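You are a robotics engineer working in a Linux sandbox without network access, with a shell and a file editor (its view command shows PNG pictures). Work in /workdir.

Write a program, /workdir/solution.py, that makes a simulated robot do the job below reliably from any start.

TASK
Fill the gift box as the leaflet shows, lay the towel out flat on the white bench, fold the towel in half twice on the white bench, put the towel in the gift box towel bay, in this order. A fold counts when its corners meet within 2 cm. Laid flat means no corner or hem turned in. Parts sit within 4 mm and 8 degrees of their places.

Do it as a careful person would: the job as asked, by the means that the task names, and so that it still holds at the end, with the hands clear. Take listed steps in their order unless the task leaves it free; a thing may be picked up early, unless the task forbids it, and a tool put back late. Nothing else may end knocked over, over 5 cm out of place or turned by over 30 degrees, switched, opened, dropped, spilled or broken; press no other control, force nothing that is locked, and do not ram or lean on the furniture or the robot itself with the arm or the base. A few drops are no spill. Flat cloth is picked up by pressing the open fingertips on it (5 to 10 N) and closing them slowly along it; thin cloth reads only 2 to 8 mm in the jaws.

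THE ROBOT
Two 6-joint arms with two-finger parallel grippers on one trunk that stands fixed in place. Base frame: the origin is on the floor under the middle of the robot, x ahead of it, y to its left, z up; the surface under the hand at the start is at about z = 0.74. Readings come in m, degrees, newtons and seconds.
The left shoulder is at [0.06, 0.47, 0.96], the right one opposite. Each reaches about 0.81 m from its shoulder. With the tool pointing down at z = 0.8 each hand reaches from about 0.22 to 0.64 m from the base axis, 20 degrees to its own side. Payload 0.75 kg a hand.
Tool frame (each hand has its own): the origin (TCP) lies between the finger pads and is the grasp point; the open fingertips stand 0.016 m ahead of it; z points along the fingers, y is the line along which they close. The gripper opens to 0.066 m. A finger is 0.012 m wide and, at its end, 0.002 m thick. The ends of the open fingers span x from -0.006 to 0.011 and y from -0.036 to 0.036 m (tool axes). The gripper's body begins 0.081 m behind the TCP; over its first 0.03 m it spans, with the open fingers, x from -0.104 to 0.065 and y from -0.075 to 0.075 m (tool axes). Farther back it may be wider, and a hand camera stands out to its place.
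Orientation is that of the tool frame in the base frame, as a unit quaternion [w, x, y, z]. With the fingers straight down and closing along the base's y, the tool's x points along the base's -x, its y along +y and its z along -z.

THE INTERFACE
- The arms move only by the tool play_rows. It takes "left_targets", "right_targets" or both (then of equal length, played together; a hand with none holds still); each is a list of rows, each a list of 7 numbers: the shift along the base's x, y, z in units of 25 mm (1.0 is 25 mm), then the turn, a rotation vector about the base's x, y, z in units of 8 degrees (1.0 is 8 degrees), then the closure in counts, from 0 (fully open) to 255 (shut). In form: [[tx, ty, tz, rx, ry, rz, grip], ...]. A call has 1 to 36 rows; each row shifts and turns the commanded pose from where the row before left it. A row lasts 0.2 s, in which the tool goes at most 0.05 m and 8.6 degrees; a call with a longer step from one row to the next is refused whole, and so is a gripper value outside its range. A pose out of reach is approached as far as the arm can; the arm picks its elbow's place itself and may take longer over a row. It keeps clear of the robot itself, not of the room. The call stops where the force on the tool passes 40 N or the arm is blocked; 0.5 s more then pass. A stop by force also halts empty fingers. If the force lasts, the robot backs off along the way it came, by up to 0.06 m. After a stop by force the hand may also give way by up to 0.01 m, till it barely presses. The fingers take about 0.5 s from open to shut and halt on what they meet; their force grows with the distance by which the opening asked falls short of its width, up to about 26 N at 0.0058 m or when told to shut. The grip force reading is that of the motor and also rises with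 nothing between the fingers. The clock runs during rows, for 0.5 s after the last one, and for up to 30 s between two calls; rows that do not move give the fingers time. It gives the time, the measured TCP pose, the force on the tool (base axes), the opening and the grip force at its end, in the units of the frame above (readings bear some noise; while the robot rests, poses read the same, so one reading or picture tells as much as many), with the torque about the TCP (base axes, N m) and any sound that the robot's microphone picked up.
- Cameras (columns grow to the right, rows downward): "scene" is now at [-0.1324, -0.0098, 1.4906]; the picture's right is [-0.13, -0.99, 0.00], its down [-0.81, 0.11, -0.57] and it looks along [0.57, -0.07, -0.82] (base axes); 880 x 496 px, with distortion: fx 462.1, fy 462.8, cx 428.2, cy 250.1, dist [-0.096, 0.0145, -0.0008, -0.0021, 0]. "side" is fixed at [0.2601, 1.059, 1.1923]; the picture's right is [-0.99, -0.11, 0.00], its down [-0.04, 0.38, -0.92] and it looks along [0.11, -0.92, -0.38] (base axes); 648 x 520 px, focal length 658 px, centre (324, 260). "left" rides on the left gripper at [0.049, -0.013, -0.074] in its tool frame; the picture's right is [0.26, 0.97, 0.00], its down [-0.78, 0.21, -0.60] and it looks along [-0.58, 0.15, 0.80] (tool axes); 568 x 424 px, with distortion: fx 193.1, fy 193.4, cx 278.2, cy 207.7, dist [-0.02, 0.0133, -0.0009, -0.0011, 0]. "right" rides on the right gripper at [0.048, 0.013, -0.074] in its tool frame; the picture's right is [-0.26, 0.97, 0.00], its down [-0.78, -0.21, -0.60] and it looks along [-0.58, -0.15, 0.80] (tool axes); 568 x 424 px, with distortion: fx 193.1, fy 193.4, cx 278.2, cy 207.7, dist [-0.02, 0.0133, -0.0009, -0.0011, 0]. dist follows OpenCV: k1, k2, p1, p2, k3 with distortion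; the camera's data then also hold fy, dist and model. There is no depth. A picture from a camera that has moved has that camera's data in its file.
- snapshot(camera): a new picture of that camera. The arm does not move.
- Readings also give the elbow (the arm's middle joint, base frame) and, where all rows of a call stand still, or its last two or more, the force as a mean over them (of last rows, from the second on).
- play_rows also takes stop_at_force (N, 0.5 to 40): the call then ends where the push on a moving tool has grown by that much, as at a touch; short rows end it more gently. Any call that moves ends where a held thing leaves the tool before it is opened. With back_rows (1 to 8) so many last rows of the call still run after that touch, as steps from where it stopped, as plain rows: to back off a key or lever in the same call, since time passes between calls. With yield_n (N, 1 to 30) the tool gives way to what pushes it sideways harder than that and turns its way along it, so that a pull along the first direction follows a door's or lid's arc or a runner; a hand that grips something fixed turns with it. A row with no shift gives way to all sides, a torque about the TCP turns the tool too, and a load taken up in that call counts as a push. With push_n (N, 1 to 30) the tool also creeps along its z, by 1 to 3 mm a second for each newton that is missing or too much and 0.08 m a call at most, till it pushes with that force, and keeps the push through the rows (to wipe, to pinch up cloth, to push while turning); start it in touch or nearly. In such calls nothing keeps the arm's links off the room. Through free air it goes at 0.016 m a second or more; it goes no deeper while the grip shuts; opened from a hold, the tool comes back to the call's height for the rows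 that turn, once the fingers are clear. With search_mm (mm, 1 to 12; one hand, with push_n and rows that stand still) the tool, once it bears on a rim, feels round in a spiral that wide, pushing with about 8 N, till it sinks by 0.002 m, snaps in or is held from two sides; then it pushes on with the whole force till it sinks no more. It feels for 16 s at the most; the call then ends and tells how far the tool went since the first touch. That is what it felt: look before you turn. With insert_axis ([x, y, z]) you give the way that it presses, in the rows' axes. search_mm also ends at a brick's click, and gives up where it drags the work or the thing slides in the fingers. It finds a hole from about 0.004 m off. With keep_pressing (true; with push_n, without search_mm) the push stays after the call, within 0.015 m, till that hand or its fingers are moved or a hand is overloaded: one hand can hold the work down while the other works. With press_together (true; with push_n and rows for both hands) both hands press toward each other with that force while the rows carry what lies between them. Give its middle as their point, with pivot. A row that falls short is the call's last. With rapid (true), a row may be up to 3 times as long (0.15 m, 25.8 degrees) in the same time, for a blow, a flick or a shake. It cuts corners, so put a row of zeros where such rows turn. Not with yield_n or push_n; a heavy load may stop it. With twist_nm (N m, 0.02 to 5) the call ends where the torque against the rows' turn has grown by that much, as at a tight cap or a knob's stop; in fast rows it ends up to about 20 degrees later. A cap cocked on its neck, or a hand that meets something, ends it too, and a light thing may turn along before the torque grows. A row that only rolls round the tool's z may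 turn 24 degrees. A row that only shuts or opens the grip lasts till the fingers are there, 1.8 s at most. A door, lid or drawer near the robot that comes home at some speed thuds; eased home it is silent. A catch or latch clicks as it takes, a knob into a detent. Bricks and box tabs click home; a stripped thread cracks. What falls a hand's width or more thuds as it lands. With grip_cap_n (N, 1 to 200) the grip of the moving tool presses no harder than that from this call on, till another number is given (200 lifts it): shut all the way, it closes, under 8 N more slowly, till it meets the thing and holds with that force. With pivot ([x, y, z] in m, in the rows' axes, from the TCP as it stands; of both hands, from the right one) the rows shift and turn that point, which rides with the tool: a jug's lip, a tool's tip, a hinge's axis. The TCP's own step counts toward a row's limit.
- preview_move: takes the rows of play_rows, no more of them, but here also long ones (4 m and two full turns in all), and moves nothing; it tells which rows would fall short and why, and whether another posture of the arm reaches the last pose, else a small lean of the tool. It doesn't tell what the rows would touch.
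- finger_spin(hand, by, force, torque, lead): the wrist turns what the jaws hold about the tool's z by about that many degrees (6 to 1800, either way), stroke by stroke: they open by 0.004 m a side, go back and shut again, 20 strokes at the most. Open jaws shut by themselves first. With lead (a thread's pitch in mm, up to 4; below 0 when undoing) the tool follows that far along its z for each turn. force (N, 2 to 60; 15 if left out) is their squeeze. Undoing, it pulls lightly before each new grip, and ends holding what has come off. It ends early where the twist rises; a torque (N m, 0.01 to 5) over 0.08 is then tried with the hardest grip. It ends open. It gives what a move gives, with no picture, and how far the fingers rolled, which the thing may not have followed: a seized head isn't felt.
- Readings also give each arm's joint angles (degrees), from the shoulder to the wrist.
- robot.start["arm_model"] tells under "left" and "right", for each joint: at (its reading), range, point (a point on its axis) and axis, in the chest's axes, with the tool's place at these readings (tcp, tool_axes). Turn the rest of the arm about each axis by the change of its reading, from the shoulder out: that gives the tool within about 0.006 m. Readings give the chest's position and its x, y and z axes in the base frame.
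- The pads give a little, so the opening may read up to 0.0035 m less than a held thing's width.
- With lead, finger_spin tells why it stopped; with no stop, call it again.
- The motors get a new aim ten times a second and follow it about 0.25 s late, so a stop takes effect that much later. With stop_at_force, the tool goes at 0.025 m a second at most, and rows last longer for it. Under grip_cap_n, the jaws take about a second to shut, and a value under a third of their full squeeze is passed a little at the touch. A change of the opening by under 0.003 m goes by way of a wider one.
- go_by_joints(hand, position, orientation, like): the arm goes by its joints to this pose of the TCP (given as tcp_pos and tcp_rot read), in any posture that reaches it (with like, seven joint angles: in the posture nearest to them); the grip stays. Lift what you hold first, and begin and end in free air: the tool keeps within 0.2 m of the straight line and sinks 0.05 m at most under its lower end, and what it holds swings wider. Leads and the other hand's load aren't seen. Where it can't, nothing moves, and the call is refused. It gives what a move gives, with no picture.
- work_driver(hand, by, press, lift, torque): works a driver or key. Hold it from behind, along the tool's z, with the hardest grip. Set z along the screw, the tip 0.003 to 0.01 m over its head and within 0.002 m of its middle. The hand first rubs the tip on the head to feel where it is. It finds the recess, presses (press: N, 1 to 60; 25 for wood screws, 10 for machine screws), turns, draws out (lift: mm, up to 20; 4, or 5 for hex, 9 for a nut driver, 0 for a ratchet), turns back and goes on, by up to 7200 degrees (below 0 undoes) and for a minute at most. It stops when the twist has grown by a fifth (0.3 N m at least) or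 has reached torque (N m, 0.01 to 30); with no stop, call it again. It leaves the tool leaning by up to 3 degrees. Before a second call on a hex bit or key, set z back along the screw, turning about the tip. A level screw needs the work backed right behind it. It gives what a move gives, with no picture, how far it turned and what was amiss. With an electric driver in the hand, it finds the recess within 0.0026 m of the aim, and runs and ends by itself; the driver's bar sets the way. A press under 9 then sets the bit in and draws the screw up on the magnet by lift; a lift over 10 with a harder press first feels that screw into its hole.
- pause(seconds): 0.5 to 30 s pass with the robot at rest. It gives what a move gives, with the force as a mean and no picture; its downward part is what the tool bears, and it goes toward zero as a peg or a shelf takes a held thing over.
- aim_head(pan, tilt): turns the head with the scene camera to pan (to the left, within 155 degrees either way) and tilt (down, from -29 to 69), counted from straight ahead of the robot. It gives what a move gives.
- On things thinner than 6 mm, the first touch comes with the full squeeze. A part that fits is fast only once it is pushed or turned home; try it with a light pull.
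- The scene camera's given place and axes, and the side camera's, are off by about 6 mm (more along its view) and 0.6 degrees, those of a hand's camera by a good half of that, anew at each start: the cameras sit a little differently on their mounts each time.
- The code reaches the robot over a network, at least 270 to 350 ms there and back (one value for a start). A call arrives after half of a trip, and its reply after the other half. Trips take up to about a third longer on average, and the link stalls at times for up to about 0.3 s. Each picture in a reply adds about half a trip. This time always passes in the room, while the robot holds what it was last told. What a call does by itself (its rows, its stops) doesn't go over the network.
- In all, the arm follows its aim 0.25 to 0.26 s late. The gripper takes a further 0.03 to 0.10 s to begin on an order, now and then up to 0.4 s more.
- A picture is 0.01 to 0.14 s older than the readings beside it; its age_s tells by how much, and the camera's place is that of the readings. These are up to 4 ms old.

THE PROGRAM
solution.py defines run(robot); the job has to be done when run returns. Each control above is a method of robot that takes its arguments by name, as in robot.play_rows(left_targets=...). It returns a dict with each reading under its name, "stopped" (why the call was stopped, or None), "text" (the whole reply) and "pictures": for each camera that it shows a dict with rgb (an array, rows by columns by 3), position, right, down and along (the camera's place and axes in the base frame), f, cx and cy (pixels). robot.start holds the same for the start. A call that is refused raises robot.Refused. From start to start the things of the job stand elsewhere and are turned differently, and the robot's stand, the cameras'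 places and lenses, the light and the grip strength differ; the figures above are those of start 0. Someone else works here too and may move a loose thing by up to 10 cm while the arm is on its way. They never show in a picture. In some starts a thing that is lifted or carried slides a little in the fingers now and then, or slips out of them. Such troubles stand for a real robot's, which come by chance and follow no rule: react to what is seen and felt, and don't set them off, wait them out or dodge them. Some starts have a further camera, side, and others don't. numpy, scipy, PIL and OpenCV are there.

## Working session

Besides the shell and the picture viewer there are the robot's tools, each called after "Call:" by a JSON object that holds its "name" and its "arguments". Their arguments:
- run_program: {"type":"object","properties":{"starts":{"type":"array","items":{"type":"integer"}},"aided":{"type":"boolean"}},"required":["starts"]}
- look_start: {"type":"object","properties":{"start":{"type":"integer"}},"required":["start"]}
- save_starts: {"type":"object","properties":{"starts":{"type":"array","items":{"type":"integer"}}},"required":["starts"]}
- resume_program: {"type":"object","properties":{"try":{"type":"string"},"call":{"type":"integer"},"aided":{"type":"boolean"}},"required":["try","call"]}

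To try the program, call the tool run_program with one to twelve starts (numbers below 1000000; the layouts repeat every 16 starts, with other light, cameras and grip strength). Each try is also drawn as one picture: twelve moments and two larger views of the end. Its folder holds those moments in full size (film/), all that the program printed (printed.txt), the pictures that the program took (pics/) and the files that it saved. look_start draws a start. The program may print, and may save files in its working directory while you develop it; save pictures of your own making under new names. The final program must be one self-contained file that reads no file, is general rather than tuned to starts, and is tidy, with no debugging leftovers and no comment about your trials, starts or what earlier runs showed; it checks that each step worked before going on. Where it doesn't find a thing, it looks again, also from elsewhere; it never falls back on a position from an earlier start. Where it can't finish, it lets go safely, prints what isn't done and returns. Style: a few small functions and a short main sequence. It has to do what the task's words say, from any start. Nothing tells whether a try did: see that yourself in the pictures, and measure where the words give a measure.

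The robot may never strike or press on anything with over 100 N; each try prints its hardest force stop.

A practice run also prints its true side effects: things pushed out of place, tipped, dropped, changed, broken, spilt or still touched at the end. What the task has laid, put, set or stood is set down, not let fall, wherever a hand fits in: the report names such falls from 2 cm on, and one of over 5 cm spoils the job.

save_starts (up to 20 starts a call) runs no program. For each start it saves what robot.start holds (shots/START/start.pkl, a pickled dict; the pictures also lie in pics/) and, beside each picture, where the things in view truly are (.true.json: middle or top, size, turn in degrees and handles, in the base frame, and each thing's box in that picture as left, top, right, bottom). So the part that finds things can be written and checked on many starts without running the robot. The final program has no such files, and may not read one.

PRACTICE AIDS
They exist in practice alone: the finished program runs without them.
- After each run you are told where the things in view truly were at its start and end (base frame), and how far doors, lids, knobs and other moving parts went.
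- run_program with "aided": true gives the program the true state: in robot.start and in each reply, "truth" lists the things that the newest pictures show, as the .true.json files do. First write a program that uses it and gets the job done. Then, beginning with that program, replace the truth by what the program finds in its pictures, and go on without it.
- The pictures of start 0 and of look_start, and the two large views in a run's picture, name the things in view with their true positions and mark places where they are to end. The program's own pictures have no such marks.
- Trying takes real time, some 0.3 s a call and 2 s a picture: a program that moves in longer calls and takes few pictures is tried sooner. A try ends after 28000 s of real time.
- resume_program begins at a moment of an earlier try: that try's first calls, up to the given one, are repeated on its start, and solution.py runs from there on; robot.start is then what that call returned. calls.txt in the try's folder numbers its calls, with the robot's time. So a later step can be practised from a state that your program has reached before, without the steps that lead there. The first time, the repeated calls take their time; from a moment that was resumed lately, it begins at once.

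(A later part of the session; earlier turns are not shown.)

```bash
cd /workdir; cat src/60_cloth* src/75_fold* src/90_main*
```

```text
# ---------------------------------------------------------------- handling cloth

SCOOPS = {  # by layers: how far the fingertips start inside and outside a hem, and their first and last tilt
    1: (0.022, 0.007, 13, 13), 2: (0.024, 0.009, 20, 25), 4: (0.03, 0.012, 20, 36)}
EXCESS = ((-0.013, 0.018), (-0.02, 0.025), (-0.025, 0.03))  # by folds: how far a side may be off its length
INSET = 0.025  # a single hem is held this far from its corner


def fingertips_at(xy, heading, lean, z=BENCH):
    return with_fingertips(at(xy, z), tool(heading, lean))


def least_lean(arm, places, margin=2.0):
    """The least lean with which the fingertips reach all these (place, heading); None if there is none."""
    for lean in range(0, 43, 3):
        poses = [fingertips_at(xy, heading, lean, BENCH + z) for xy, heading in places for z in (0, 0.07)]
        if all(arm.reaches(pose, margin) for pose in poses):
            return lean
    return None


def depth_in(mask):
    """For each place of the plan, how far it lies inside the mask."""
    return cv2.distanceTransform(mask.astype(np.uint8), cv2.DIST_L2, 5) * Plan.CELL


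def lowest_tip_height(pose, gap):
    """How far the lowest corner of the fingertips is above the bench."""
    return pose.place(list(itertools.product((-0.002, 0.008), (-gap / 2, gap / 2), [FINGERTIP])))[:, 2].min() - BENCH


def press(robot, ways, closures, force):
    """Takes the hands along their ways and the fingers through the closures while the fingertips press down."""
    robot.call("play_rows", push_n=force, **{
        arm.hand + "_targets": rows_through(way + way[-1:] * len(closures), closures) for arm, way in ways.items()})
    for arm in ways:
        arm.closure, arm.aim = closures[-1], None


def touch_down(robot, poses, height=0.0):
    """Lowers the open fingertips at these poses till they bear on what lies there, about `height` over the bench."""
    poses = {arm: shifted(pose, (height + 0.006 - lowest_tip_height(pose, arm.gap)) * UP) for arm, pose in poses.items()}
    robot.move({arm: [shifted(pose, 0.008 * UP), pose] for arm, pose in poses.items()}, speed=0.04, may_stop=True)
    for _ in range(4):
        before = {arm: arm.pose.origin[2] for arm in poses}
        press(robot, {arm: [arm.pose] for arm in poses}, [max(arm.closure for arm in poses)] * 4, 8)
        print("  touch", [(round(1000 * lowest_tip_height(arm.pose, arm.gap), 1), arm.force[2]) for arm in poses])  # DEBUG
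        if all(before[arm] - arm.pose.origin[2] < 0.0005 or arm.force[2] > 9 for arm in poses):
            return


def pinch(robot, arm, pose, height):
    """Presses the open fingertips on the cloth at this pose and closes them slowly along it."""
    touch_down(robot, {arm: pose}, height)
    press(robot, {arm: [arm.pose]}, [*np.linspace(arm.closure, 255, 12), 255, 255], 8)


def scoop_way(arm, hem, inward, layers, height=0.0):
    """The tool's poses while the fingers shut from astride a hem: the inner tip stays, the outer keeps on the bench."""
    inside, outside, first, last = SCOOPS[layers]
    shares = np.linspace(0, 1, int((inside + outside) / 0.0035) + 1)
    heading = arm.azimuth(hem) + wrap(bearing(inward) + 90 - arm.azimuth(hem), 180)
    for more, lean in itertools.product((0, 6, -6, 12), range(0, 37, 3)):
        way = []
        for gap, tilt in zip((1 - shares) * (inside + outside), first + more + shares * (last - first)):
            rise = max(gap * math.sin(math.radians(tilt)), 0.0018 * layers + 0.001)
            way.append(with_fingertips(at(hem + inward * (inside - gap / 2), BENCH + height + rise / 2),
                                       turned(tilt * np.cross(inward, UP)) @ tool(heading, lean)))
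        if arm.reaches(way[0], 1.5) and arm.reaches(way[-1], 1.5):
            return way
    raise Trouble(f"the towel lies out of the {arm.hand} arm's reach")


def scoop(robot, hems, layers):
    """Takes hems, given as (point, inward): one fingertip pins the cloth, the other slides under its edge."""
    ways = {arm: scoop_way(arm, *hem, layers) for arm, hem in hems.items()}
    touch_down(robot, {arm: way[0] for arm, way in ways.items()})
    steps = len(next(iter(ways.values())))
    press(robot, ways, [*np.linspace(closure_for(sum(SCOOPS[layers][:2])), 255, steps), 255, 255], 6)
    robot.move({arm: [shifted(arm.pose, 0.022 * UP)] for arm in hems}, speed=0.06, may_stop=True)
    print("  scoop", [(arm.hand, arm.gap) for arm in hems])  # DEBUG
    return all(holds_cloth(arm, layers) for arm in hems)


def holds_cloth(arm, layers=1):
    return arm.gap > 0.00175 * layers - 0.0005


def towel_evidence(view, hidden=False):
    """For each pixel: 1 where it shows the towel, -1 where it doesn't, 0 where something is in the way."""
    like = view.likeness(TOWEL_COLOUR)
    return (2 * like - 1) * ~(view.robot_mask & (like < 0.5) | hidden)


def fit_corner(view, guess, reach, hidden=False):
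    """The towel's corner near the guess, a frame whose x and y run along its hems; and how fully its tip shows."""
    evidence, radius, found = towel_evidence(view, hidden), reach + 0.04, []
    steps = np.arange(-radius, radius, 0.001)
    grid = np.stack(np.meshgrid(steps, steps, [0], indexing="ij"), -1)[:, :, 0]
    away = np.linalg.norm(grid, axis=2)
    for turn in range(-18, 19, 3):
        frame = Frame(guess.origin, rot("z", turn) @ guess.axes)
        seen = view.sample(evidence, view.project(frame.place(grid))) * (away < radius)
        score = seen[::-1, ::-1].cumsum(0).cumsum(1)[::-1, ::-1] - 200 * away - 1e6 * (away > reach) - 0.03 * turn ** 2
        row, column = np.unravel_index(np.argmax(score), score.shape)
        tip = seen[row + 3:row + 20, column + 3:column + 20]
        found.append((score.max(), Frame(frame.place(grid[row, column]), frame.axes),
                      np.maximum(tip, 0).sum() / max(np.abs(tip).sum(), 60)))
    return max(found, key=lambda f: f[0])[1:]


def corner_frame(place, along, across, layers=1):
    """A corner on the bench; its x is `along` one hem, its y is the level normal on the side of `across`."""
    x = unit(at(along, 0))
    y = np.cross(UP, x) * np.sign(np.cross(UP, x)[:2] @ across[:2])
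    return Frame(at(place, BENCH + layers * LAYER * 0.7), np.array([x, y, UP]).T)


def grooves(view, z):
    """The part of the plan where a dark line shows on the level z, as along a hem that lies on cloth."""
    shade = cv2.GaussianBlur(Plan.of(view, np.log(np.maximum(view.colours[..., 1], 0.02)), z), (0, 0), 0.6)
    return cv2.morphologyEx(shade, cv2.MORPH_BLACKHAT, disc(3)) > 0.1


def towel_corners(view, folds, floor=0.0, hidden=False):
    """The corners of the towel if it lies as a smooth rectangle, folded so many times; else None.

    Their frames have x along its length and come in the order far left, far right, near right, near left."""
    layers, size = 2 ** folds, np.array([TOWEL_LENGTH / (1 + (folds > 1)), TOWEL_WIDTH / (1 + (folds > 0))])
    plan = Plan.of(view, towel_evidence(view, hidden), BENCH + floor + layers * LAYER)
    middle, _ = fit_rectangle(plan, size / 2)
    axes, fits = rot("z", wrap(middle.heading + 90, 180) - 90), []
    for a, b in ((-1, 1), (1, 1), (1, -1), (-1, -1)):
        guess = corner_frame(middle.origin + axes @ at(size * (a, b) / 2, 0), -a * axes[:, 0], -b * axes[:, 1], layers)
        fits.append(fit_corner(view, shifted(guess, floor * UP), 0.025, hidden))
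    places = np.array([corner.origin for corner, _ in fits])
    inside = Plan.area(places)
    astray = ((plan < 0) & (depth_in(inside) > 0.012) | (plan > 0) & grown(inside, 30) & ~grown(inside, 6)
              | (plan > 0) & grooves(view, BENCH + floor + layers * LAYER) & (depth_in(inside) > 0.024)).sum()
    excess = np.linalg.norm(places - np.roll(places, -1, 0), axis=1) - np.tile(size, 2)
    print("  corners", places[:, :2].round(3).tolist(), [round(float(f), 2) for _, f in fits], astray, (excess * 1000).round(), ((plan > 0) & grooves(view, BENCH + floor + layers * LAYER) & (depth_in(inside) > 0.024)).sum())  # DEBUG
    print("  truth", robot_truth())  # DEBUG
    least, most = EXCESS[folds]
    if min(fill for _, fill in fits) < 0.75 or astray * Plan.CELL ** 2 > 0.0001 or excess.min() < least or excess.max() > most:
        return None
    return [corner for corner, _ in fits]


def see_corner(robot, arm, guess, reach):
    corner, fill = fit_corner(robot.look(arm.hand), guess, reach)
    print("  corner", arm.hand, ((corner.origin - guess.origin) * 1000).round(), round(float(fill), 2), robot.controls.near(corner.origin))  # DEBUG
    if fill < 0.5 or length(corner.origin - guess.origin) > reach - 0.002:
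        raise Trouble("a corner of the towel is not where it was seen")
    return corner


def take_hems(robot, corners, inset, layers):
    """Has each arm scoop the hem that runs along its corner's x, `inset` from that corner."""
    def hems():
        return {arm: (corner.place([inset, 0, 0]), corner.axes[:, 1]) for arm, corner in corners.items()}

    for _ in range(3):
        hover = {arm: scoop_way(arm, *hem, layers, 0.037)[0] for arm, hem in hems().items()}
        level = np.clip(max(arm.pose.origin[2] for arm in corners), BENCH + 0.1, BENCH + 0.18)
        robot.move({arm: [reaching(arm, at(pose.origin, level), pose.axes), pose] for arm, pose in hover.items()},
                   settle=1, gap=sum(SCOOPS[layers][:2]))
        corners = {arm: see_corner(robot, arm, corner, 0.03) for arm, corner in corners.items()}
        if scoop(robot, hems(), layers):
            return corners
        robot.move({arm: [shifted(arm.pose, -0.014 * UP)] for arm in corners}, speed=0.06, may_stop=True)
        let_go(robot, {arm: -inward for arm, (_, inward) in hems().items()})
    raise Trouble("the fingers keep missing the towel's hem")


def check_hold(arms, layers=1):
    if not all(holds_cloth(arm, max(layers - 0.5, 1)) for arm in arms):
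        raise Trouble("the towel slipped out of the fingers")


def let_go(robot, ways, gap=0.032):
    """Opens the fingers, and lifts the hands off the way that each hem falls."""
    robot.grip(ways, gap, rows=2)
    robot.move({arm: [reaching(arm, fingertips(arm) + out * way + up * UP, arm.pose.axes)
                      for out, up in ((0.008, 0.012), (0.01, 0.05))] for arm, way in ways.items()}, speed=0.07, may_stop=True)


# ---------------------------------------------------------------- folding the towel and stowing it

TRAIL = 0.8  # a lifted and drawn towel reaches this share of its length from the fingers
STUB = {1: 0.012, 2: 0.012}  # by layers: a released hem falls so far beyond the fingertips
ASIDE = {1: (0, -0.004, 0), 2: (0.004, 0, 0)}  # by layers: makes up for the outer layer's longer way round the folds
BAY_PATH = ((-0.085, 0.33), (-0.095, 0.21), (-0.03, 0.185), (0.045, 0.105), (0.08, 0.04), (0.09, 0.008))  # along, height


def swapped(corner):
    return Frame(corner.origin, corner.axes[:, [1, 0, 2]])


def lower_hem(robot, arm, way, stretch):
    """How far the lower layer's hem lies beyond the fingertips, judged over a stretch on the camera's side."""
    view, steps = robot.look(arm.hand), np.arange(-0.02, 0.06, 0.0005)
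    beside = np.cross(UP, way) * np.sign(np.cross(UP, way) @ arm.pose.axes[:, 0])
    points = at(fingertips(arm), BENCH + LAYER) + steps[:, None, None] * way + np.arange(0.007, stretch, 0.001)[:, None] * beside
    return steps[np.argmax(view.sample(towel_evidence(view), view.project(points)).sum(1).cumsum())]


def fold_over(robot, starts, goals, inset, layers, pull):
    """Folds the towel so that the corner at each arm's start comes onto the corner at its goal.

    Their frames have x along the hem and y toward the fold. The towel is first drawn back by `pull`."""
    starts = take_hems(robot, starts, inset, layers)
    way = unit(sum(at(goals[arm].origin - starts[arm].origin, 0) for arm in starts))
    span = np.mean([length(goals[arm].origin - starts[arm].origin) for arm in starts])
    axes = {arm: tool(bearing(way) + 90 * np.sign(wrap(bearing(-arm.pose.axes[:, 0]) - bearing(way)))) for arm in starts}
    leads, top, low = dict.fromkeys(starts, 0.004 * layers), span / 2 - 0.018, 0.005 + 2 * layers * LAYER

    def go(steps, speed):
        robot.move({arm: [reaching(arm, at(goal.place([inset, 0, 0]) + ASIDE[layers] + (leads[arm] * (height > low) - back) * way, BENCH + height),
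                                   axes[arm]) for back, height in steps] for arm, goal in goals.items()}, speed=speed, settle=1)
        check_hold(starts, layers)

    goals = {arm: shifted(goal, -pull * way) for arm, goal in goals.items()}
    go([(0.9 * span - pull, 0.3 * span), (TRAIL * span, 0.4 * span)], 0.1)
    for _ in range(4):
        view = robot.look("scene")
        goals = {arm: fit_corner(view, goal, 0.05)[0] for arm, goal in goals.items()}
        if layers == 1:
            goals = {arm: see_corner(robot, arm, goal, 0.03) for arm, goal in goals.items()}
        print("  goal", [robot.controls.near(goal.origin) for goal in goals.values()])  # DEBUG
        go([(span / 2, top), (top - 0.004, top), (0.036, 0.048 + layers * LAYER), (0.015, low), (0.004, low)], 0.07)
        misses = {arm: lower_hem(robot, arm, way, min(inset - 0.005, 0.04)) - STUB[layers] for arm in starts}
        print("  misses", [round(1000 * m) for m in misses.values()], [fingertips(arm) for arm in starts], robot_truth())  # DEBUG
        if max(map(abs, misses.values())) < 0.0048:
            break
        go([(0.04, 0.05), (span / 2, top), (TRAIL * span, 0.4 * span)], 0.1)
        leads = {arm: leads[arm] + misses[arm] for arm in starts}
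    else:
        raise Trouble("the towel's hems do not come to meet")
    let_go(robot, dict.fromkeys(starts, way))
    print([pairs(tw(robot, arm.hand)) for arm in starts][-1])  # DEBUG


def fold_lengthwise(robot, bench, corners):
    """With both hands, lays the near long hem on the far one."""
    far_left, far_right, near_right, near_left = corners
    crease = np.mean([corner.origin[0] for corner in corners])
    fold_over(robot, {robot.left: near_left, robot.right: near_right}, {robot.left: far_left, robot.right: far_right},
              INSET, 1, max(crease - max(bench.front + 0.03, 0.31), 0.01))


def fold_across(robot, bench, corners):
    """With the left hand, lays the strip's left end on its right end."""
    far_left, far_right, _, _ = corners
    fold_over(robot, {robot.left: swapped(far_left)}, {robot.left: swapped(far_right)}, 0.05, 2,
              max(towel_site(bench)[1] + 0.1 - far_right.origin[1], 0.015))


def way_into_bay(arm, bench, hem, grip_side):
    """The cost and the poses of the best way to trail the folded towel into its bay from the open end, held at `hem`."""
    obstacles, options = Obstacles(bench.heights(towel=False)), []
    for sign, tilt in itertools.product((1, -1), (8, 0, -8)):
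        way = sign * bench.box.axes[:, 1]
        heading = bearing(-way) + grip_side
        axes = turned(tilt * np.cross(-way, UP)) @ tool(heading)
        middle = bench.box.place(BAY_MIDDLE) + axes[:, 0] * hem
        poses = [reaching(arm, middle + along * way + height * UP, axes) for along, height in BAY_PATH]
        room = min(obstacles.room(pose.place(gripper_points(arm.hand, 0.024))) for pose in poses[-2:])
        if room and all(arm.reaches(pose) for pose in poses):
            turn = abs(wrap(heading - arm.azimuth(middle))) + 2 * length(turn_between(axes, poses[-1].axes))
            options.append((turn / 100 + (1.5, 0.5, 0, 0)[room - 1] - tilt / 50, way, poses))
    if not options:
        raise Trouble("the right hand has no way into the towel bay")
    return min(options, key=lambda option: option[0])[1:]


def stow_towel(robot, bench, corners):
    """With the right hand, takes the folded towel by its open end and trails it into the bay."""
    arm, inset = robot.right, 0.052
    corner = take_hems(robot, {arm: swapped(corners[1])}, inset, 4)[arm]
    inward, heading = corner.axes[:, 1], bearing(-arm.pose.axes[:, 0])
    grip_side = 90 * np.sign(wrap(heading - bearing(inward)))
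    hem = (inset - TOWEL_WIDTH / 4) * np.sign(corner.axes[:, 0] @ arm.pose.axes[:, 0])
    robot.move({arm: [reaching(arm, fingertips(arm) + ahead * inward + height * UP, tool(bearing(inward) + grip_side))
                      for ahead, height in ((0.02, 0.09), (0.03, 0.31))]}, speed=0.1)
    check_hold([arm], 4)
    way, poses = way_into_bay(arm, bench, hem, grip_side)
    robot.move({arm: poses[:1]}, speed=0.1, settle=3)
    check_hold([arm], 4)
    tw(robot)  # DEBUG
    robot.move({arm: poses[1:]}, speed=0.07, settle=1)
    check_hold([arm], 4)
    print(pairs(tw(robot, "right")))  # DEBUG
    let_go(robot, {arm: 0.3 * way}, 0.024)
    print(pairs(tw(robot, "right")))  # DEBUG


def towel_in_bay(bench):
    """Whether the last look over the bench shows the towel, neatly folded, inside the bay's walls."""
    view, (a, b) = bench.view, BOX_HALF
    rim = [(-a, -b), (DIVIDER[1], -b), (DIVIDER[1], b), (-a, b)]
    walls = [bench.box.place([(*end, z) for end in ends for z in (0.02, BOX_HEIGHT)]) for ends in zip(rim, np.roll(rim, 1, 0))]
    hidden = view.covered_by(*walls, *bench.hulls()) & (view.likeness(TOWEL_COLOUR) < 0.5)
    corners = towel_corners(view, 2, BOX_FLOOR, hidden)
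    return bool(corners) and all(np.all(np.abs(bench.box.local(corner.origin) - BAY_MIDDLE)[:2] < (0.097, b + 0.003))
                                 for corner in corners)


# ---------------------------------------------------------------- the job

def lower_towel(robot, bench):
    """Puts the towel down with the hand that holds it highest; the other hand lets go and gets out of the way."""
    arm = max(robot.arms.values(), key=lambda arm: (arm.closure == 255, holds_cloth(arm), fingertips(arm)[2]))
    if arm.closure == 255 and fingertips(arm)[2] > BENCH + 0.05:
        robot.grip([robot.other(arm)], FULL_GAP)
        robot.park(robot.other(arm))
        put_down(robot, bench, arm)


def free_hands(robot, bench):
    """Sets down whatever the hands hold, and opens them."""
    try:
        (set_part_aside if bench.hold else lower_towel)(robot, bench)
    except (Trouble, robot.controls.Refused) as trouble:
        print("While freeing the hands:", trouble)
    if bench.hold:
        bench.lost, bench.hold = bench.hold.arm.pose.origin, None
    for arm in robot.arms.values():
        if arm.closure == 255:
            robot.grip([arm], min(arm.gap + 0.02, FULL_GAP))


def attempt(step, robot, bench, *arguments):
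    """Runs a step; if it goes wrong, says why, frees the hands and returns False."""
    try:
        step(robot, bench, *arguments)
        return True
    except (Trouble, robot.controls.Refused) as trouble:
        print(f"{step.__name__.replace('_', ' ')}: {trouble}")
        print(_tb.format_exc()[-500:] if not isinstance(trouble, Trouble) else "", robot.controls.n)  # DEBUG
        free_hands(robot, bench)
        return False


def insist(step, robot, bench, *arguments, tries=5):
    """Runs a step till it works, with a new look over the bench after each failure."""
    for _ in range(tries):
        if attempt(step, robot, bench, *arguments):
            return
        attempt(survey, robot, bench)
    raise Trouble(f"gave up on the step '{step.__name__.replace('_', ' ')}'")


def fill_box(robot, bench):
    insist(calibrate, robot, bench)
    checkpoint(robot, bench, "cal")  # DEBUG
    for kind in LEAFLET:
        insist(pack_part, robot, bench, kind)
        checkpoint(robot, bench, f"p{len(bench.packed)}")  # DEBUG


def pack_towel(robot, bench, done=0):
    """Takes the towel through its steps and looks after each; one that spoils it has them begun anew."""
    steps, failed = (spread_towel, fold_lengthwise, fold_across, stow_towel), False
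    for _ in range(24):
        insist(survey, robot, bench)
        checkpoint(robot, bench, f"done{done}_{robot.controls.n}", done)  # DEBUG
        if done == len(steps) and towel_in_bay(bench):
            return
        corners = towel_corners(bench.view, done - 1) if 0 < done < len(steps) else None
        done = done if corners else 0
        print("STEP", steps[done].__name__)  # DEBUG
        if attempt(steps[done], robot, bench, corners):
            done, failed = done + 1, False
        else:
            done, failed = 0 if failed else done, True
    raise Trouble("gave up on the towel")


def return_tray(robot, bench):
    if bench.tray_home:
        slide_tray(robot, bench, bench.tray_home, 0.02)


def run(controls):
    robot, bench = Robot(controls), Bench()
    robot.call("aim_head", **HEAD)
    try:
        fill_box(robot, bench)
        pack_towel(robot, bench)
    except Trouble as trouble:
        left = [f"the {kind.name}" for kind in LEAFLET if kind not in bench.packed] + ["the towel"]
        print(f"Not done ({trouble}). Still to be packed: {', '.join(left)}.")
    try:
        insist(return_tray, robot, bench)
        robot.park()
    except (Trouble, controls.Refused) as trouble:
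        print(f"The tray is not back in its place, or the hands are not clear ({trouble}).")
```

```bash
cd /workdir; cat src/45_bench* src/50_parts*
```

```text
# ---------------------------------------------------------------- what is on the bench

FINGER_EDGES = (  # of the right hand's open fingers as its camera sees them, in mm: from, to, outward
    ((-1.8, 33, 16), (-5.8, 33, -25), (-1, -1, 0)), ((7.5, 35, 16), (13.4, 47, -12), (1, 1, 0)),
    ((-2, 33, 16.4), (7.5, 33, 16.4), (0, -1, 1)), ((-0.9, -33, 16), (-9.3, -33, -25), (-1, 1, 0)),
    ((7.8, -35, 16), (13.5, -47, -12), (1, -1, 0)), ((-2, -33, 15.2), (7.5, -33, 15.2), (0, 1, 1)))
HEAD = {"pan": 0, "tilt": 46}


class Bench:
    """Where things were last seen."""

    def __init__(self):
        self.view = self.box = self.tray = self.tray_home = self.front = self.hold = None
        self.area = self.towel = np.zeros(Plan.SHAPE, bool)
        self.parts, self.packed, self.tried, self.lost = {}, set(), set(), np.array([0.4, 0.0])

    def pocket(self, kind):
        return Frame(self.box.place(at(kind.pocket, BOX_FLOOR)), self.box.axes)

    def standing(self):
        return {**self.parts, **{kind: self.pocket(kind) for kind in self.packed}}

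    def tray_area(self):
        return Plan.area(block_hull(self.tray, TRAY_HALF, 0)) if self.tray else np.zeros(Plan.SHAPE, bool)

    def hulls(self, without=None):
        return [part_hull(kind, frame, 0.002) for kind, frame in self.standing().items() if kind != without]

    def heights(self, without=None, towel=True):
        """The height above the bench of whatever stands at each place of the plan."""
        heights = np.maximum(TRAY_HEIGHT * self.tray_area(), 0.085 * towel * self.towel).astype(np.float32)
        x, y, _ = np.moveaxis(self.box.local(np.dstack([Plan.grid(), np.full(Plan.SHAPE, BENCH)])), -1, 0)
        depth = np.minimum(BOX_HALF[0] - np.abs(x), BOX_HALF[1] - np.abs(y))
        wall = (depth < 0.005) | (np.abs(x - np.mean(DIVIDER)) < 0.003)
        box = np.where(wall, BOX_HEIGHT, np.where(x > DIVIDER[1], INSERT_TOP, BOX_FLOOR))
        heights = np.where(depth > -0.001, box, heights).astype(np.float32)
        for kind, frame in self.standing().items():
            if kind != without:
                hull = part_hull(kind, frame)
                heights[Plan.area(hull)] = hull[:, 2].max() - BENCH
        return heights


class Obstacles:
    """A height map, widened by several margins."""
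    MARGINS = (1, 3, 5, 8)

    def __init__(self, heights):
        self.maps = [BENCH + cv2.dilate(heights, disc(margin)) for margin in self.MARGINS]

    def tops(self, points, grade):
        column, row = np.clip(Plan.cells(points).round().astype(int), 0, np.array(Plan.SHAPE[::-1]) - 1).T
        return self.maps[grade][row, column]

    def room(self, points, headroom=0.002):
        """By how many of the margins these points keep clear: 0 if they don't."""
        return sum(bool(np.all(points[:, 2] - self.tops(points, grade) > headroom)) for grade in range(len(self.maps)))

    def way_over(self, arm, goal, points):
        """Poses in small steps from here to over the goal, at which these points of the tool pass just clear of all."""
        start = arm.pose
        count = max(length((goal.origin - start.origin)[:2]) / 0.01, length(turn_between(start.axes, goal.axes)) / 4)
        poses = [at_height(arm.between(start, goal, share), 0.0) for share in np.linspace(0, 1, int(count) + 2)]
        lifts = np.array([(self.tops(placed, -1) - placed[:, 2]).max() for placed in (pose.place(points) for pose in poses)])
        slopes = 0.01 * np.abs(np.subtract.outer(range(len(poses)), range(len(poses))))
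        return [at_height(pose, z + 0.02) for pose, z in zip(poses, (lifts - slopes).max(1))]


def towel_area(view, bench, height):
    """The part of the plan that the towel covers, if its outline lies at this height."""
    teal = (Plan.of(view, view.likeness(TOWEL_COLOUR), BENCH + height) > 0.5) & grown(bench.area, 30)
    parts = blobs(closed(opened(teal, 1), 2), 600)
    return parts[0] if parts else np.zeros(Plan.SHAPE, bool)


def survey(robot, bench):
    """Looks over the bench for the box, the tray, the towel and the parts; returns the view."""
    robot.park()
    view = bench.view = robot.look("scene")
    found = find_box(view, view.covered_by(*(part_hull(kind, bench.pocket(kind), 0.003) for kind in bench.packed)))
    if found is None:
        raise Trouble("the gift box is not to be seen")
    bench.box = level_frame(found[0].origin, found[0].heading)
    bench.area = bench_mask(view)
    bench.front = Plan.grid()[bench.area & (np.abs(Plan.grid()[..., 1]) < 0.1)][:, 0].min()
    bench.tray, bench.towel = find_tray(view) or bench.tray, towel_area(view, bench, 0.02)
    allowed = bench.area & (Plan.grid()[..., 0] < bench.front + 0.56) & ~Plan.area(block_hull(bench.box, BOX_HALF, 0))
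    bench.parts = {}
    for kind in sorted(set(LEAFLET) - bench.packed, key=lambda kind: (kind.colour is None, kind.name)):
        hidden = view.covered_by(*bench.hulls()) if kind.colour is None else False
        frame, score = find_standing(view, kind, allowed & ~grown(bench.tray_area(), 4) if kind is CANDLE else allowed, hidden)
        if score > (0.5 if kind.colour else 0.68):
            bench.parts[kind] = frame
    return view


def finger_shift(arm, view):
    """How far the hand's camera sits from where it is given, judged by the open fingers; None if unclear."""
    pose, pieces = arm.pose, []
    for line in np.array(FINGER_EDGES, float) * [0.001, -0.001 * SIDE[arm.hand], 0.001]:
        for share in np.linspace(0.2, 0.85, 12 if length(line[1] - line[0]) > 0.02 else 4):
            pieces.append((line[0] + share * (line[1] - line[0]), unit(line[1] - line[0]), unit(line[2])))
    outline, image = tuple(np.array(column) for column in zip(*pieces)), np.sqrt(np.clip(view.colours.max(2), 0, 0.5))
    frame, share, _ = fit_frame(view, image, pose, lambda eye: outline, (0.003,) * 3 + (1e-4,) * 3, (14, 10, 6, 3, 2),
                                np.zeros(image.shape), 0.04)
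    return arm.mount[:3] - pose.local(frame.origin) if share > 0.7 else None


def viewing_poses(arm, bench):
    """Poses in varied postures from which the hand's camera sees the box and, from the left, the parts."""
    middle = bench.box.origin
    if arm.hand == "right":
        ways = [(middle[:2] + shift, turn, lean, z) for shift, turn, lean, z in (
            ((-0.08, -0.05), -35, 5, 0.93), ((-0.02, 0.05), 55, 10, 0.9), ((-0.06, 0.12), -70, -5, 0.9))]
        ways.append(((0.36, -0.04), -95, 20, 0.9))
    else:
        ways = [((0.52, 0.1), -65, 20, 0.9), ((0.33, -0.05), 0, 10, 0.9), ((0.32, 0.16), 0, 10, 0.97)]
    poses = [Frame(at(xy, z), tool(arm.azimuth(np.array(xy)) + turn, lean)) for xy, turn, lean, z in ways]
    return [pose for pose in poses if arm.reaches(pose)]


def adjust(robot, sightings, things, fingers):
    """Finds the errors of joints and cameras, and the things' places, that best explain all the sightings."""
    spread = np.concatenate([[0.005] * 3 + [0.5] * 3] + [[1.5] * 6 + [0.003] * 3 + [0.3] * 3] * 2 + [[0.02, 0.02, 3]] * len(things))
    first = dict(things)

    def misses(x):
        robot.head_error, robot.left.offsets, robot.left.mount, robot.right.offsets, robot.right.mount = (
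            (x * spread)[:30].reshape(5, 6))
        for name, (dx, dy, turn) in zip(first, (x * spread)[30:].reshape(-1, 3)):
            things[name] = level_frame(first[name].origin[:2] + (dx, dy), first[name].heading + turn * (name == "box"))
        terms = [x] + [(arm.mount[:3] - shift) / 0.0008 for arm, shift in fingers.items()]
        for view, seen in sightings:
            robot.aligned(view)
            for name, (points, pixels, normals) in seen.items():
                miss = ((view.project(things[name].place(points)) - pixels) * normals).sum(1)
                terms.append(np.arcsinh(miss / 0.5) * min(1.0, math.sqrt(80 / len(miss))))
        return np.concatenate(terms)

    return float(np.median(np.abs(misses(least_squares(misses, np.zeros(len(spread)), max_nfev=25).x))))


def calibrate(robot, bench):
    """Brings both arms and the three cameras into agreement by looking at the box and the parts from each."""
    views, fingers = [survey(robot, bench)], {}
    for arm in (robot.right, robot.left):
        shifts = []
        for pose in viewing_poses(arm, bench):
            robot.travel(arm, pose, BENCH + 0.16, settle=1, gap=FULL_GAP)
            views.append(robot.look(arm.hand))
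            shifts += [shift for shift in [finger_shift(arm, views[-1])] if shift is not None]
        if shifts:
            fingers[arm] = np.median(shifts, axis=0)
            arm.mount = np.r_[fingers[arm], 0, 0, 0]
        robot.park(arm)
    things = {"box": bench.box, **bench.parts}
    survey(robot, bench)
    if length(bench.box.origin - things["box"].origin) > 0.004 or abs(wrap(bench.box.heading - things["box"].heading)) > 1.5:
        raise Trouble("the gift box was moved while it was looked at")
    things = {name: frame for name, frame in things.items()
              if name == "box" or name in bench.parts and length(bench.parts[name].origin - frame.origin) < 0.004}
    for rough in (True, False):
        sightings = [(view, things_in(robot.aligned(view), things, rough)) for view in views]
        miss = adjust(robot, sightings, things, fingers)
    telling = [view.camera for view, seen in sightings if "box" in seen or len(seen) > 1]
    if miss > 0.8 or min(map(telling.count, SIDE)) < 2:
        raise Trouble("the cameras' views do not agree")
    bench.box = things.pop("box")
    survey(robot, bench)


def things_in(view, things, rough):
    """The edges of the box and of the coloured parts in this view; they are sought more widely while `rough`."""
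    hulls = {name: part_hull(name, frame, 0.008 if rough else 0.003) for name, frame in things.items() if name != "box"}
    hidden, seen = view.covered_by(*hulls.values()), {}
    _, share, edges = fit_box(view, things["box"], (0.01, 0.01, 0.01, 2, 2, 2), (14, 14, 10, 7, 4, 3, 2)[0 if rough else 3:], hidden)
    if share > 0.6 and len(edges[0]) > 60:
        seen["box"] = edges
    for kind in hulls:
        away = length(things[kind].origin - view.eye)
        if kind.colour and (away < 0.36 or view.camera == "scene"):
            nearer = [hull for other, hull in hulls.items() if length(things[other].origin - view.eye) < away and not rough]
            hidden = view.robot_mask | view.covered_by(*nearer)
            guess, score = search_part(view, kind, things[kind], *((0.04, 0.0025) if rough else (0.006, 0.0015)), hidden)
            _, share, edges = fit_part(view, kind, guess, (0.002,) * 3 + (2 if rough else 0.5,) * 3, hidden)
            if score > 0.55 and share > 0.55 and len(edges[0]) > 25:
                seen[kind] = edges
    return seen


# ---------------------------------------------------------------- moving a part

OVER_PARTS = BENCH + 0.115  # a TCP at this height passes over every part
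PACKING_LEANS, RELAY_LEANS = (0, 8, 15, 20, 25, 30), (0, 10, 20, 30, 35, 40, 46, 52, 58, -46, -58, 70, 90, -90)
SLIDES = np.array(list(itertools.product(np.arange(-24, 24.1, 1.5), np.arange(-0.036, 0.0051, 0.001))))  # degrees, m


@dataclass
class Hold:
    """A part in the fingers: its frame in tool axes, the tool's lean on it, and its edges as they first showed."""
    arm: Arm
    kind: Kind
    frame: Frame
    lean: float
    edges: tuple = None

    def check(self):
        if not 2 * self.kind.sections[-1][0] - 0.005 < self.arm.gap < 2 * self.kind.radius + 0.002:
            raise Trouble(f"the {self.kind.name} is not in the fingers")


@dataclass(order=True)
class Carry:
    """A way to move a part: its cost, the tool's lean on the part, and the tool's axes where it takes and puts it."""
    cost: float
    lean: float = field(compare=False)
    take: np.ndarray = field(compare=False)
    put: np.ndarray = field(compare=False)
    arm: Arm = field(compare=False)
    goal: Frame = field(compare=False)


def on_bench(frame):
    return frame.axes[2, 2] > 0.999 and frame.origin[2] < BENCH + 0.001


def holding_pose(kind, frame, axes):
    """The tool, turned to these axes, with its pads on a part."""
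    return Frame(frame.place([0, 0, kind.held_at]) - axes @ [PAD_MIDDLE, 0, 0.007], axes)


def tool_for(held, goal, like):
    """The tool's pose that brings a held part to the goal, with the fingers closing the same way as in `like`."""
    axes = goal.axes @ rot("z", bearing(like[:, 1] @ goal.axes) - bearing(held.axes[1])) @ held.axes.T
    return Frame(goal.origin - axes @ held.origin, axes)


def best_grip(arm, kind, frame, lean, play, obstacles):
    """The cost and the pose of the roomiest grip on a part with this lean to its axis; None if there is none."""
    points, options = gripper_points(arm.hand, min(2 * kind.radius + play, FULL_GAP)), []
    for heading in range(0, 360, 10):
        pose = holding_pose(kind, frame, frame.axes @ tool(heading, lean))
        if arm.reaches(pose, 1.5) and arm.bend(pose) > 12 and arm.reaches(at_height(pose, OVER_PARTS + 0.06), 1.5):
            room = obstacles.room(pose.place(points))
            if room:
                options.append((abs(arm.solve(pose)[5]) / 100 + (4, 1.5, 0.5, 0)[room - 1], pose))
    return min(options, key=lambda option: option[0], default=None)


def easy_way(arm, start, goal):
    poses = [shifted(arm.between(start, goal, share), 0.04 * UP) for share in np.linspace(0, 1, 12)]
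    return all(arm.reaches(pose) and arm.bend(pose) > 8 for pose in poses)


def plan_carry(arms, kind, start, goals, obstacles, leans):
    """The best way in which one of these arms takes a part to one of the goals, the first ones preferred; or None."""
    options = []
    for arm, lean in itertools.product(arms, leans):
        take = best_grip(arm, kind, start, lean, 0.022, obstacles)
        for rank, goal in enumerate(goals if take else ()):
            put = best_grip(arm, kind, goal, lean, 0.008, obstacles)
            if put and easy_way(arm, take[1], put[1]):
                cost = take[0] + put[0] + (max(abs(lean) - 8, 4) / 18) ** 2 + 0.15 * rank
                options.append(Carry(cost, lean, take[1].axes, put[1].axes, arm, goal))
    return min(options, default=None)


def plan_packing(robot, bench, kind, start, obstacles):
    return on_bench(start) and plan_carry([robot.right], kind, start, [bench.pocket(kind)], obstacles, PACKING_LEANS)


def free_spots(bench, kind):
    """Frames for a part that stands on a free spot which both arms reach, the best first."""
    free, grid = depth_in(bench.area & (bench.heights(kind) == 0)), Plan.grid()
    reach = np.maximum(*(np.linalg.norm(grid - shoulder(hand)[:2], axis=2) for hand in SIDE))
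    worth = np.minimum(free, 0.09) - 0.6 * np.maximum(reach, 0.55) - 9 * (free < 0.045)
    return [level_frame(xy) for xy, _ in itertools.islice(peaks(worth, 16), 12)]


def lying_on(spot, kind, heading):
    """The frame of a part that lies on a spot with its foot toward the heading."""
    turn = rot("z", heading)
    return Frame(spot.origin + turn @ [kind.height / 2, 0, kind.radius], turn @ rot("y", -90))


def locate_part(robot, arm, kind, guess, reach, spread):
    """Finds an upright part near the guess with the hand's camera."""
    view = robot.look(arm.hand)
    frame, score = search_part(view, kind, guess, reach, 0.001 + reach / 30, view.robot_mask)
    frame, share, _ = fit_part(view, kind, frame, spread, view.robot_mask)
    print("  located", kind.name, (frame.origin - guess.origin) * 1000, round(score, 2), round(share, 2))  # DEBUG
    if score + share < 0.9:
        raise Trouble(f"the {kind.name} is not where it was seen")
    return frame


def centred(kind, held):
    """How a part that stands so between the open fingers sits once they have shut on it, in tool axes."""
    axis = unit(held.axes[:, 2] * [1, 0, 1])
    return Frame(held.place([0, 0, kind.held_at]) * [1, 0, 1] - kind.held_at * axis,
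                 np.array([np.cross([0, 1, 0], axis), [0, 1, 0], axis]).T)


def fingers_before(view, kind):
    return view.robot_mask if kind.colour is None else view.robot_mask & (view.likeness(kind.colour) < 0.3)


def refit_held(view, hold):
    """The held part's frame in tool axes, brought a little nearer to what the view shows."""
    pose, spread = hold.arm.pose, (0.0005, 0.0005, 0.0005, 0.4, 0.4, 1e-3)
    return pose.relate(fit_part(view, hold.kind, pose.carry(hold.frame), spread, fingers_before(view, hold.kind), (2, 2))[0])


def trace_edges(view, hold):
    """Notes where the held part's edges show, so that a later view can tell whether it has slid."""
    hold.frame = refit_held(view, hold)
    frame = hold.arm.pose.carry(hold.frame)
    points, tangents, outward = part_outline(hold.kind, frame.local(view.eye))
    outline = frame.place(points), tangents @ frame.axes.T, outward @ frame.axes.T
    edges, _, good = find_edges(view, part_image(view, hold.kind), outline, 5, fingers_before(view, hold.kind), 0.025)
    seen = view.eye + view.rays(edges) * np.linalg.norm(outline[0] - view.eye, axis=1, keepdims=True)
    if good.sum() > 10:
        hold.edges = frame.local(seen)[good], tangents[good], outward[good]
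    print("  traced", good.sum(), part_truth(hold.kind))  # DEBUG


def follow_slide(view, hold):
    """Corrects the held part's frame if it has plainly slid or swung in the fingers."""
    if hold.edges is None:
        return
    pose, frames = hold.arm.pose, []
    before = pose.carry(hold.frame)
    pivot = before.place([0, 0, hold.kind.held_at])
    slides = SLIDES[SLIDES[:, 1] > (-0.014 if hold.arm.gap > 2 * hold.kind.radius - 0.0035 else -1)]
    for swing, slide in slides:
        turn = turned(swing * pose.axes[:, 1])
        frames.append(Frame(pivot + turn @ (before.origin - pivot) + slide * UP, turn @ before.axes))
    size = np.abs(slides) @ (0.003, 4)
    scores = edge_scores(view, *outline_in(view, hold.edges, frames)).mean(1) - size
    print("  held", hold.arm.gap, slides[np.argmax(scores)], scores.max().round(2), scores[size < 0.011].max().round(2), "SLID" * bool(scores.max() > scores[size < 0.011].max() + 0.08), part_truth(hold.kind))  # DEBUG
    if scores.max() > scores[size < 0.011].max() + 0.08:
        hold.frame = pose.relate(frames[np.argmax(scores)])


def pick_part(robot, bench, kind, carry):
    """Grips a part. One that stands on the bench is looked at from above, and again between the fingers."""
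    arm, axes, frame, standing = carry.arm, carry.take, bench.parts[kind], on_bench(bench.parts[kind])
    robot.park(robot.other(arm))
    robot.travel(arm, at_height(holding_pose(kind, frame, axes), OVER_PARTS), OVER_PARTS + 0.02, settle=1,
                 gap=min(2 * kind.radius + 0.022, FULL_GAP))
    if standing:
        frame = level_frame(locate_part(robot, arm, kind, frame, 0.015, (0.002, 0.002, 0.0007, 0.3, 0.3, 1e-3)).origin)
    goal = holding_pose(kind, frame, axes)
    robot.move({arm: [at_height(goal, arm.pose.origin[2] - 0.004), goal]}, speed=0.06)
    robot.settle_at({arm: goal}, 0.0015, 2)
    if standing:
        frame = locate_part(robot, arm, kind, frame, 0.006, (0.002, 0.002, 0.003, 1, 1, 1e-3))
        robot.settle_at({arm: holding_pose(kind, frame, axes)}, 0.002, 2)
    hold = Hold(arm, kind, centred(kind, arm.pose.relate(frame)), carry.lean)
    robot.grip([arm], 0.0, rows=3)
    hold.check()
    bench.hold = hold
    del bench.parts[kind]
    trace_edges(robot.look(arm.hand), hold)


def carry_part(robot, bench, goal, like):
    """Carries the held part in stages, just clear of what lies on the way, till it hangs over the goal."""
    hold, arm, obstacles = bench.hold, bench.hold.arm, Obstacles(bench.heights())
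    for _ in range(20):
        gap, points = arm.gap, np.vstack([gripper_points(arm.hand, arm.gap), part_hull(hold.kind, hold.frame)])
        way = obstacles.way_over(arm, tool_for(hold.frame, goal, like), points)
        stage = way if len(way) < 16 else way[:11]
        robot.move({arm: stage}, speed=0.12)
        hold.check()
        if abs(arm.gap - gap) > 0.002:
            follow_slide(robot.look(arm.hand), hold)
        elif stage is way:
            return
    raise Trouble(f"the {hold.kind.name} could not be carried")


def let_go_of_part(robot, bench):
    hold, bench.hold = bench.hold, None
    robot.grip([hold.arm], 2 * hold.kind.radius + 0.008)
    robot.move({hold.arm: [at_height(hold.arm.pose, OVER_PARTS)]}, speed=0.1)


def stand_part(robot, bench, spot, like):
    """Carries the held part to a spot on the bench and sets it down."""
    hold, arm = bench.hold, bench.hold.arm
    carry_part(robot, bench, spot, like)
    follow_slide(robot.look(arm.hand), hold)
    for height, speed in ((0.015, 0.06), (0.005, 0.04), (-0.001, 0.03), (-0.001, 0.03)):
        robot.move({arm: [tool_for(hold.frame, shifted(spot, height * UP), like)]}, speed=speed)
    foot = arm.pose.place(hold.frame.origin)
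    if foot[2] > spot.origin[2] + 0.012:
        raise Trouble(f"the {hold.kind.name} did not get down to the bench")
    bench.parts[hold.kind] = Frame(at(foot, spot.origin[2]), spot.axes)
    print("  stood", bench.parts[hold.kind].origin, robot.look(arm.hand) and part_truth(hold.kind))  # DEBUG
    let_go_of_part(robot, bench)


def set_part_aside(robot, bench):
    """Sets the part that is still in the fingers down on a free spot; upright, if the hand can."""
    hold, obstacles = bench.hold, Obstacles(bench.heights())
    hold.check()
    spots = [spot for spot in free_spots(bench, hold.kind) if length((spot.origin - hold.arm.pose.origin)[:2]) > 0.03]
    for spot in spots + [lying_on(spot, hold.kind, 0) for spot in spots]:
        put = best_grip(hold.arm, hold.kind, spot, hold.lean, 0.008, obstacles)
        if put and easy_way(hold.arm, hold.arm.pose, put[1]):
            return stand_part(robot, bench, spot, put[1].axes)
    raise Trouble(f"there is no free spot for the {hold.kind.name}")


def plan_relay(robot, bench, kind, obstacles):
    """The way to a spot from which the right hand can pack the part; for one that lies, maybe to a better way of lying."""
    arms, start = robot.arms.values(), bench.parts[kind]
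    onward = [(carry, spot) for spot in free_spots(bench, kind) if (carry := plan_packing(robot, bench, kind, spot, obstacles))]
    spots = [spot for _, spot in sorted(onward, key=lambda option: option[0].lean // 16)]
    carry = plan_carry(arms, kind, start, spots, obstacles, RELAY_LEANS)
    if carry or on_bench(start):
        return carry
    lying = [frame for spot in spots[:4] for heading in (0, 45, -45) for frame in [lying_on(spot, kind, heading)]
             if plan_carry(arms, kind, frame, spots[:4], obstacles, RELAY_LEANS)]
    return plan_carry(arms, kind, start, lying, obstacles, RELAY_LEANS)
```

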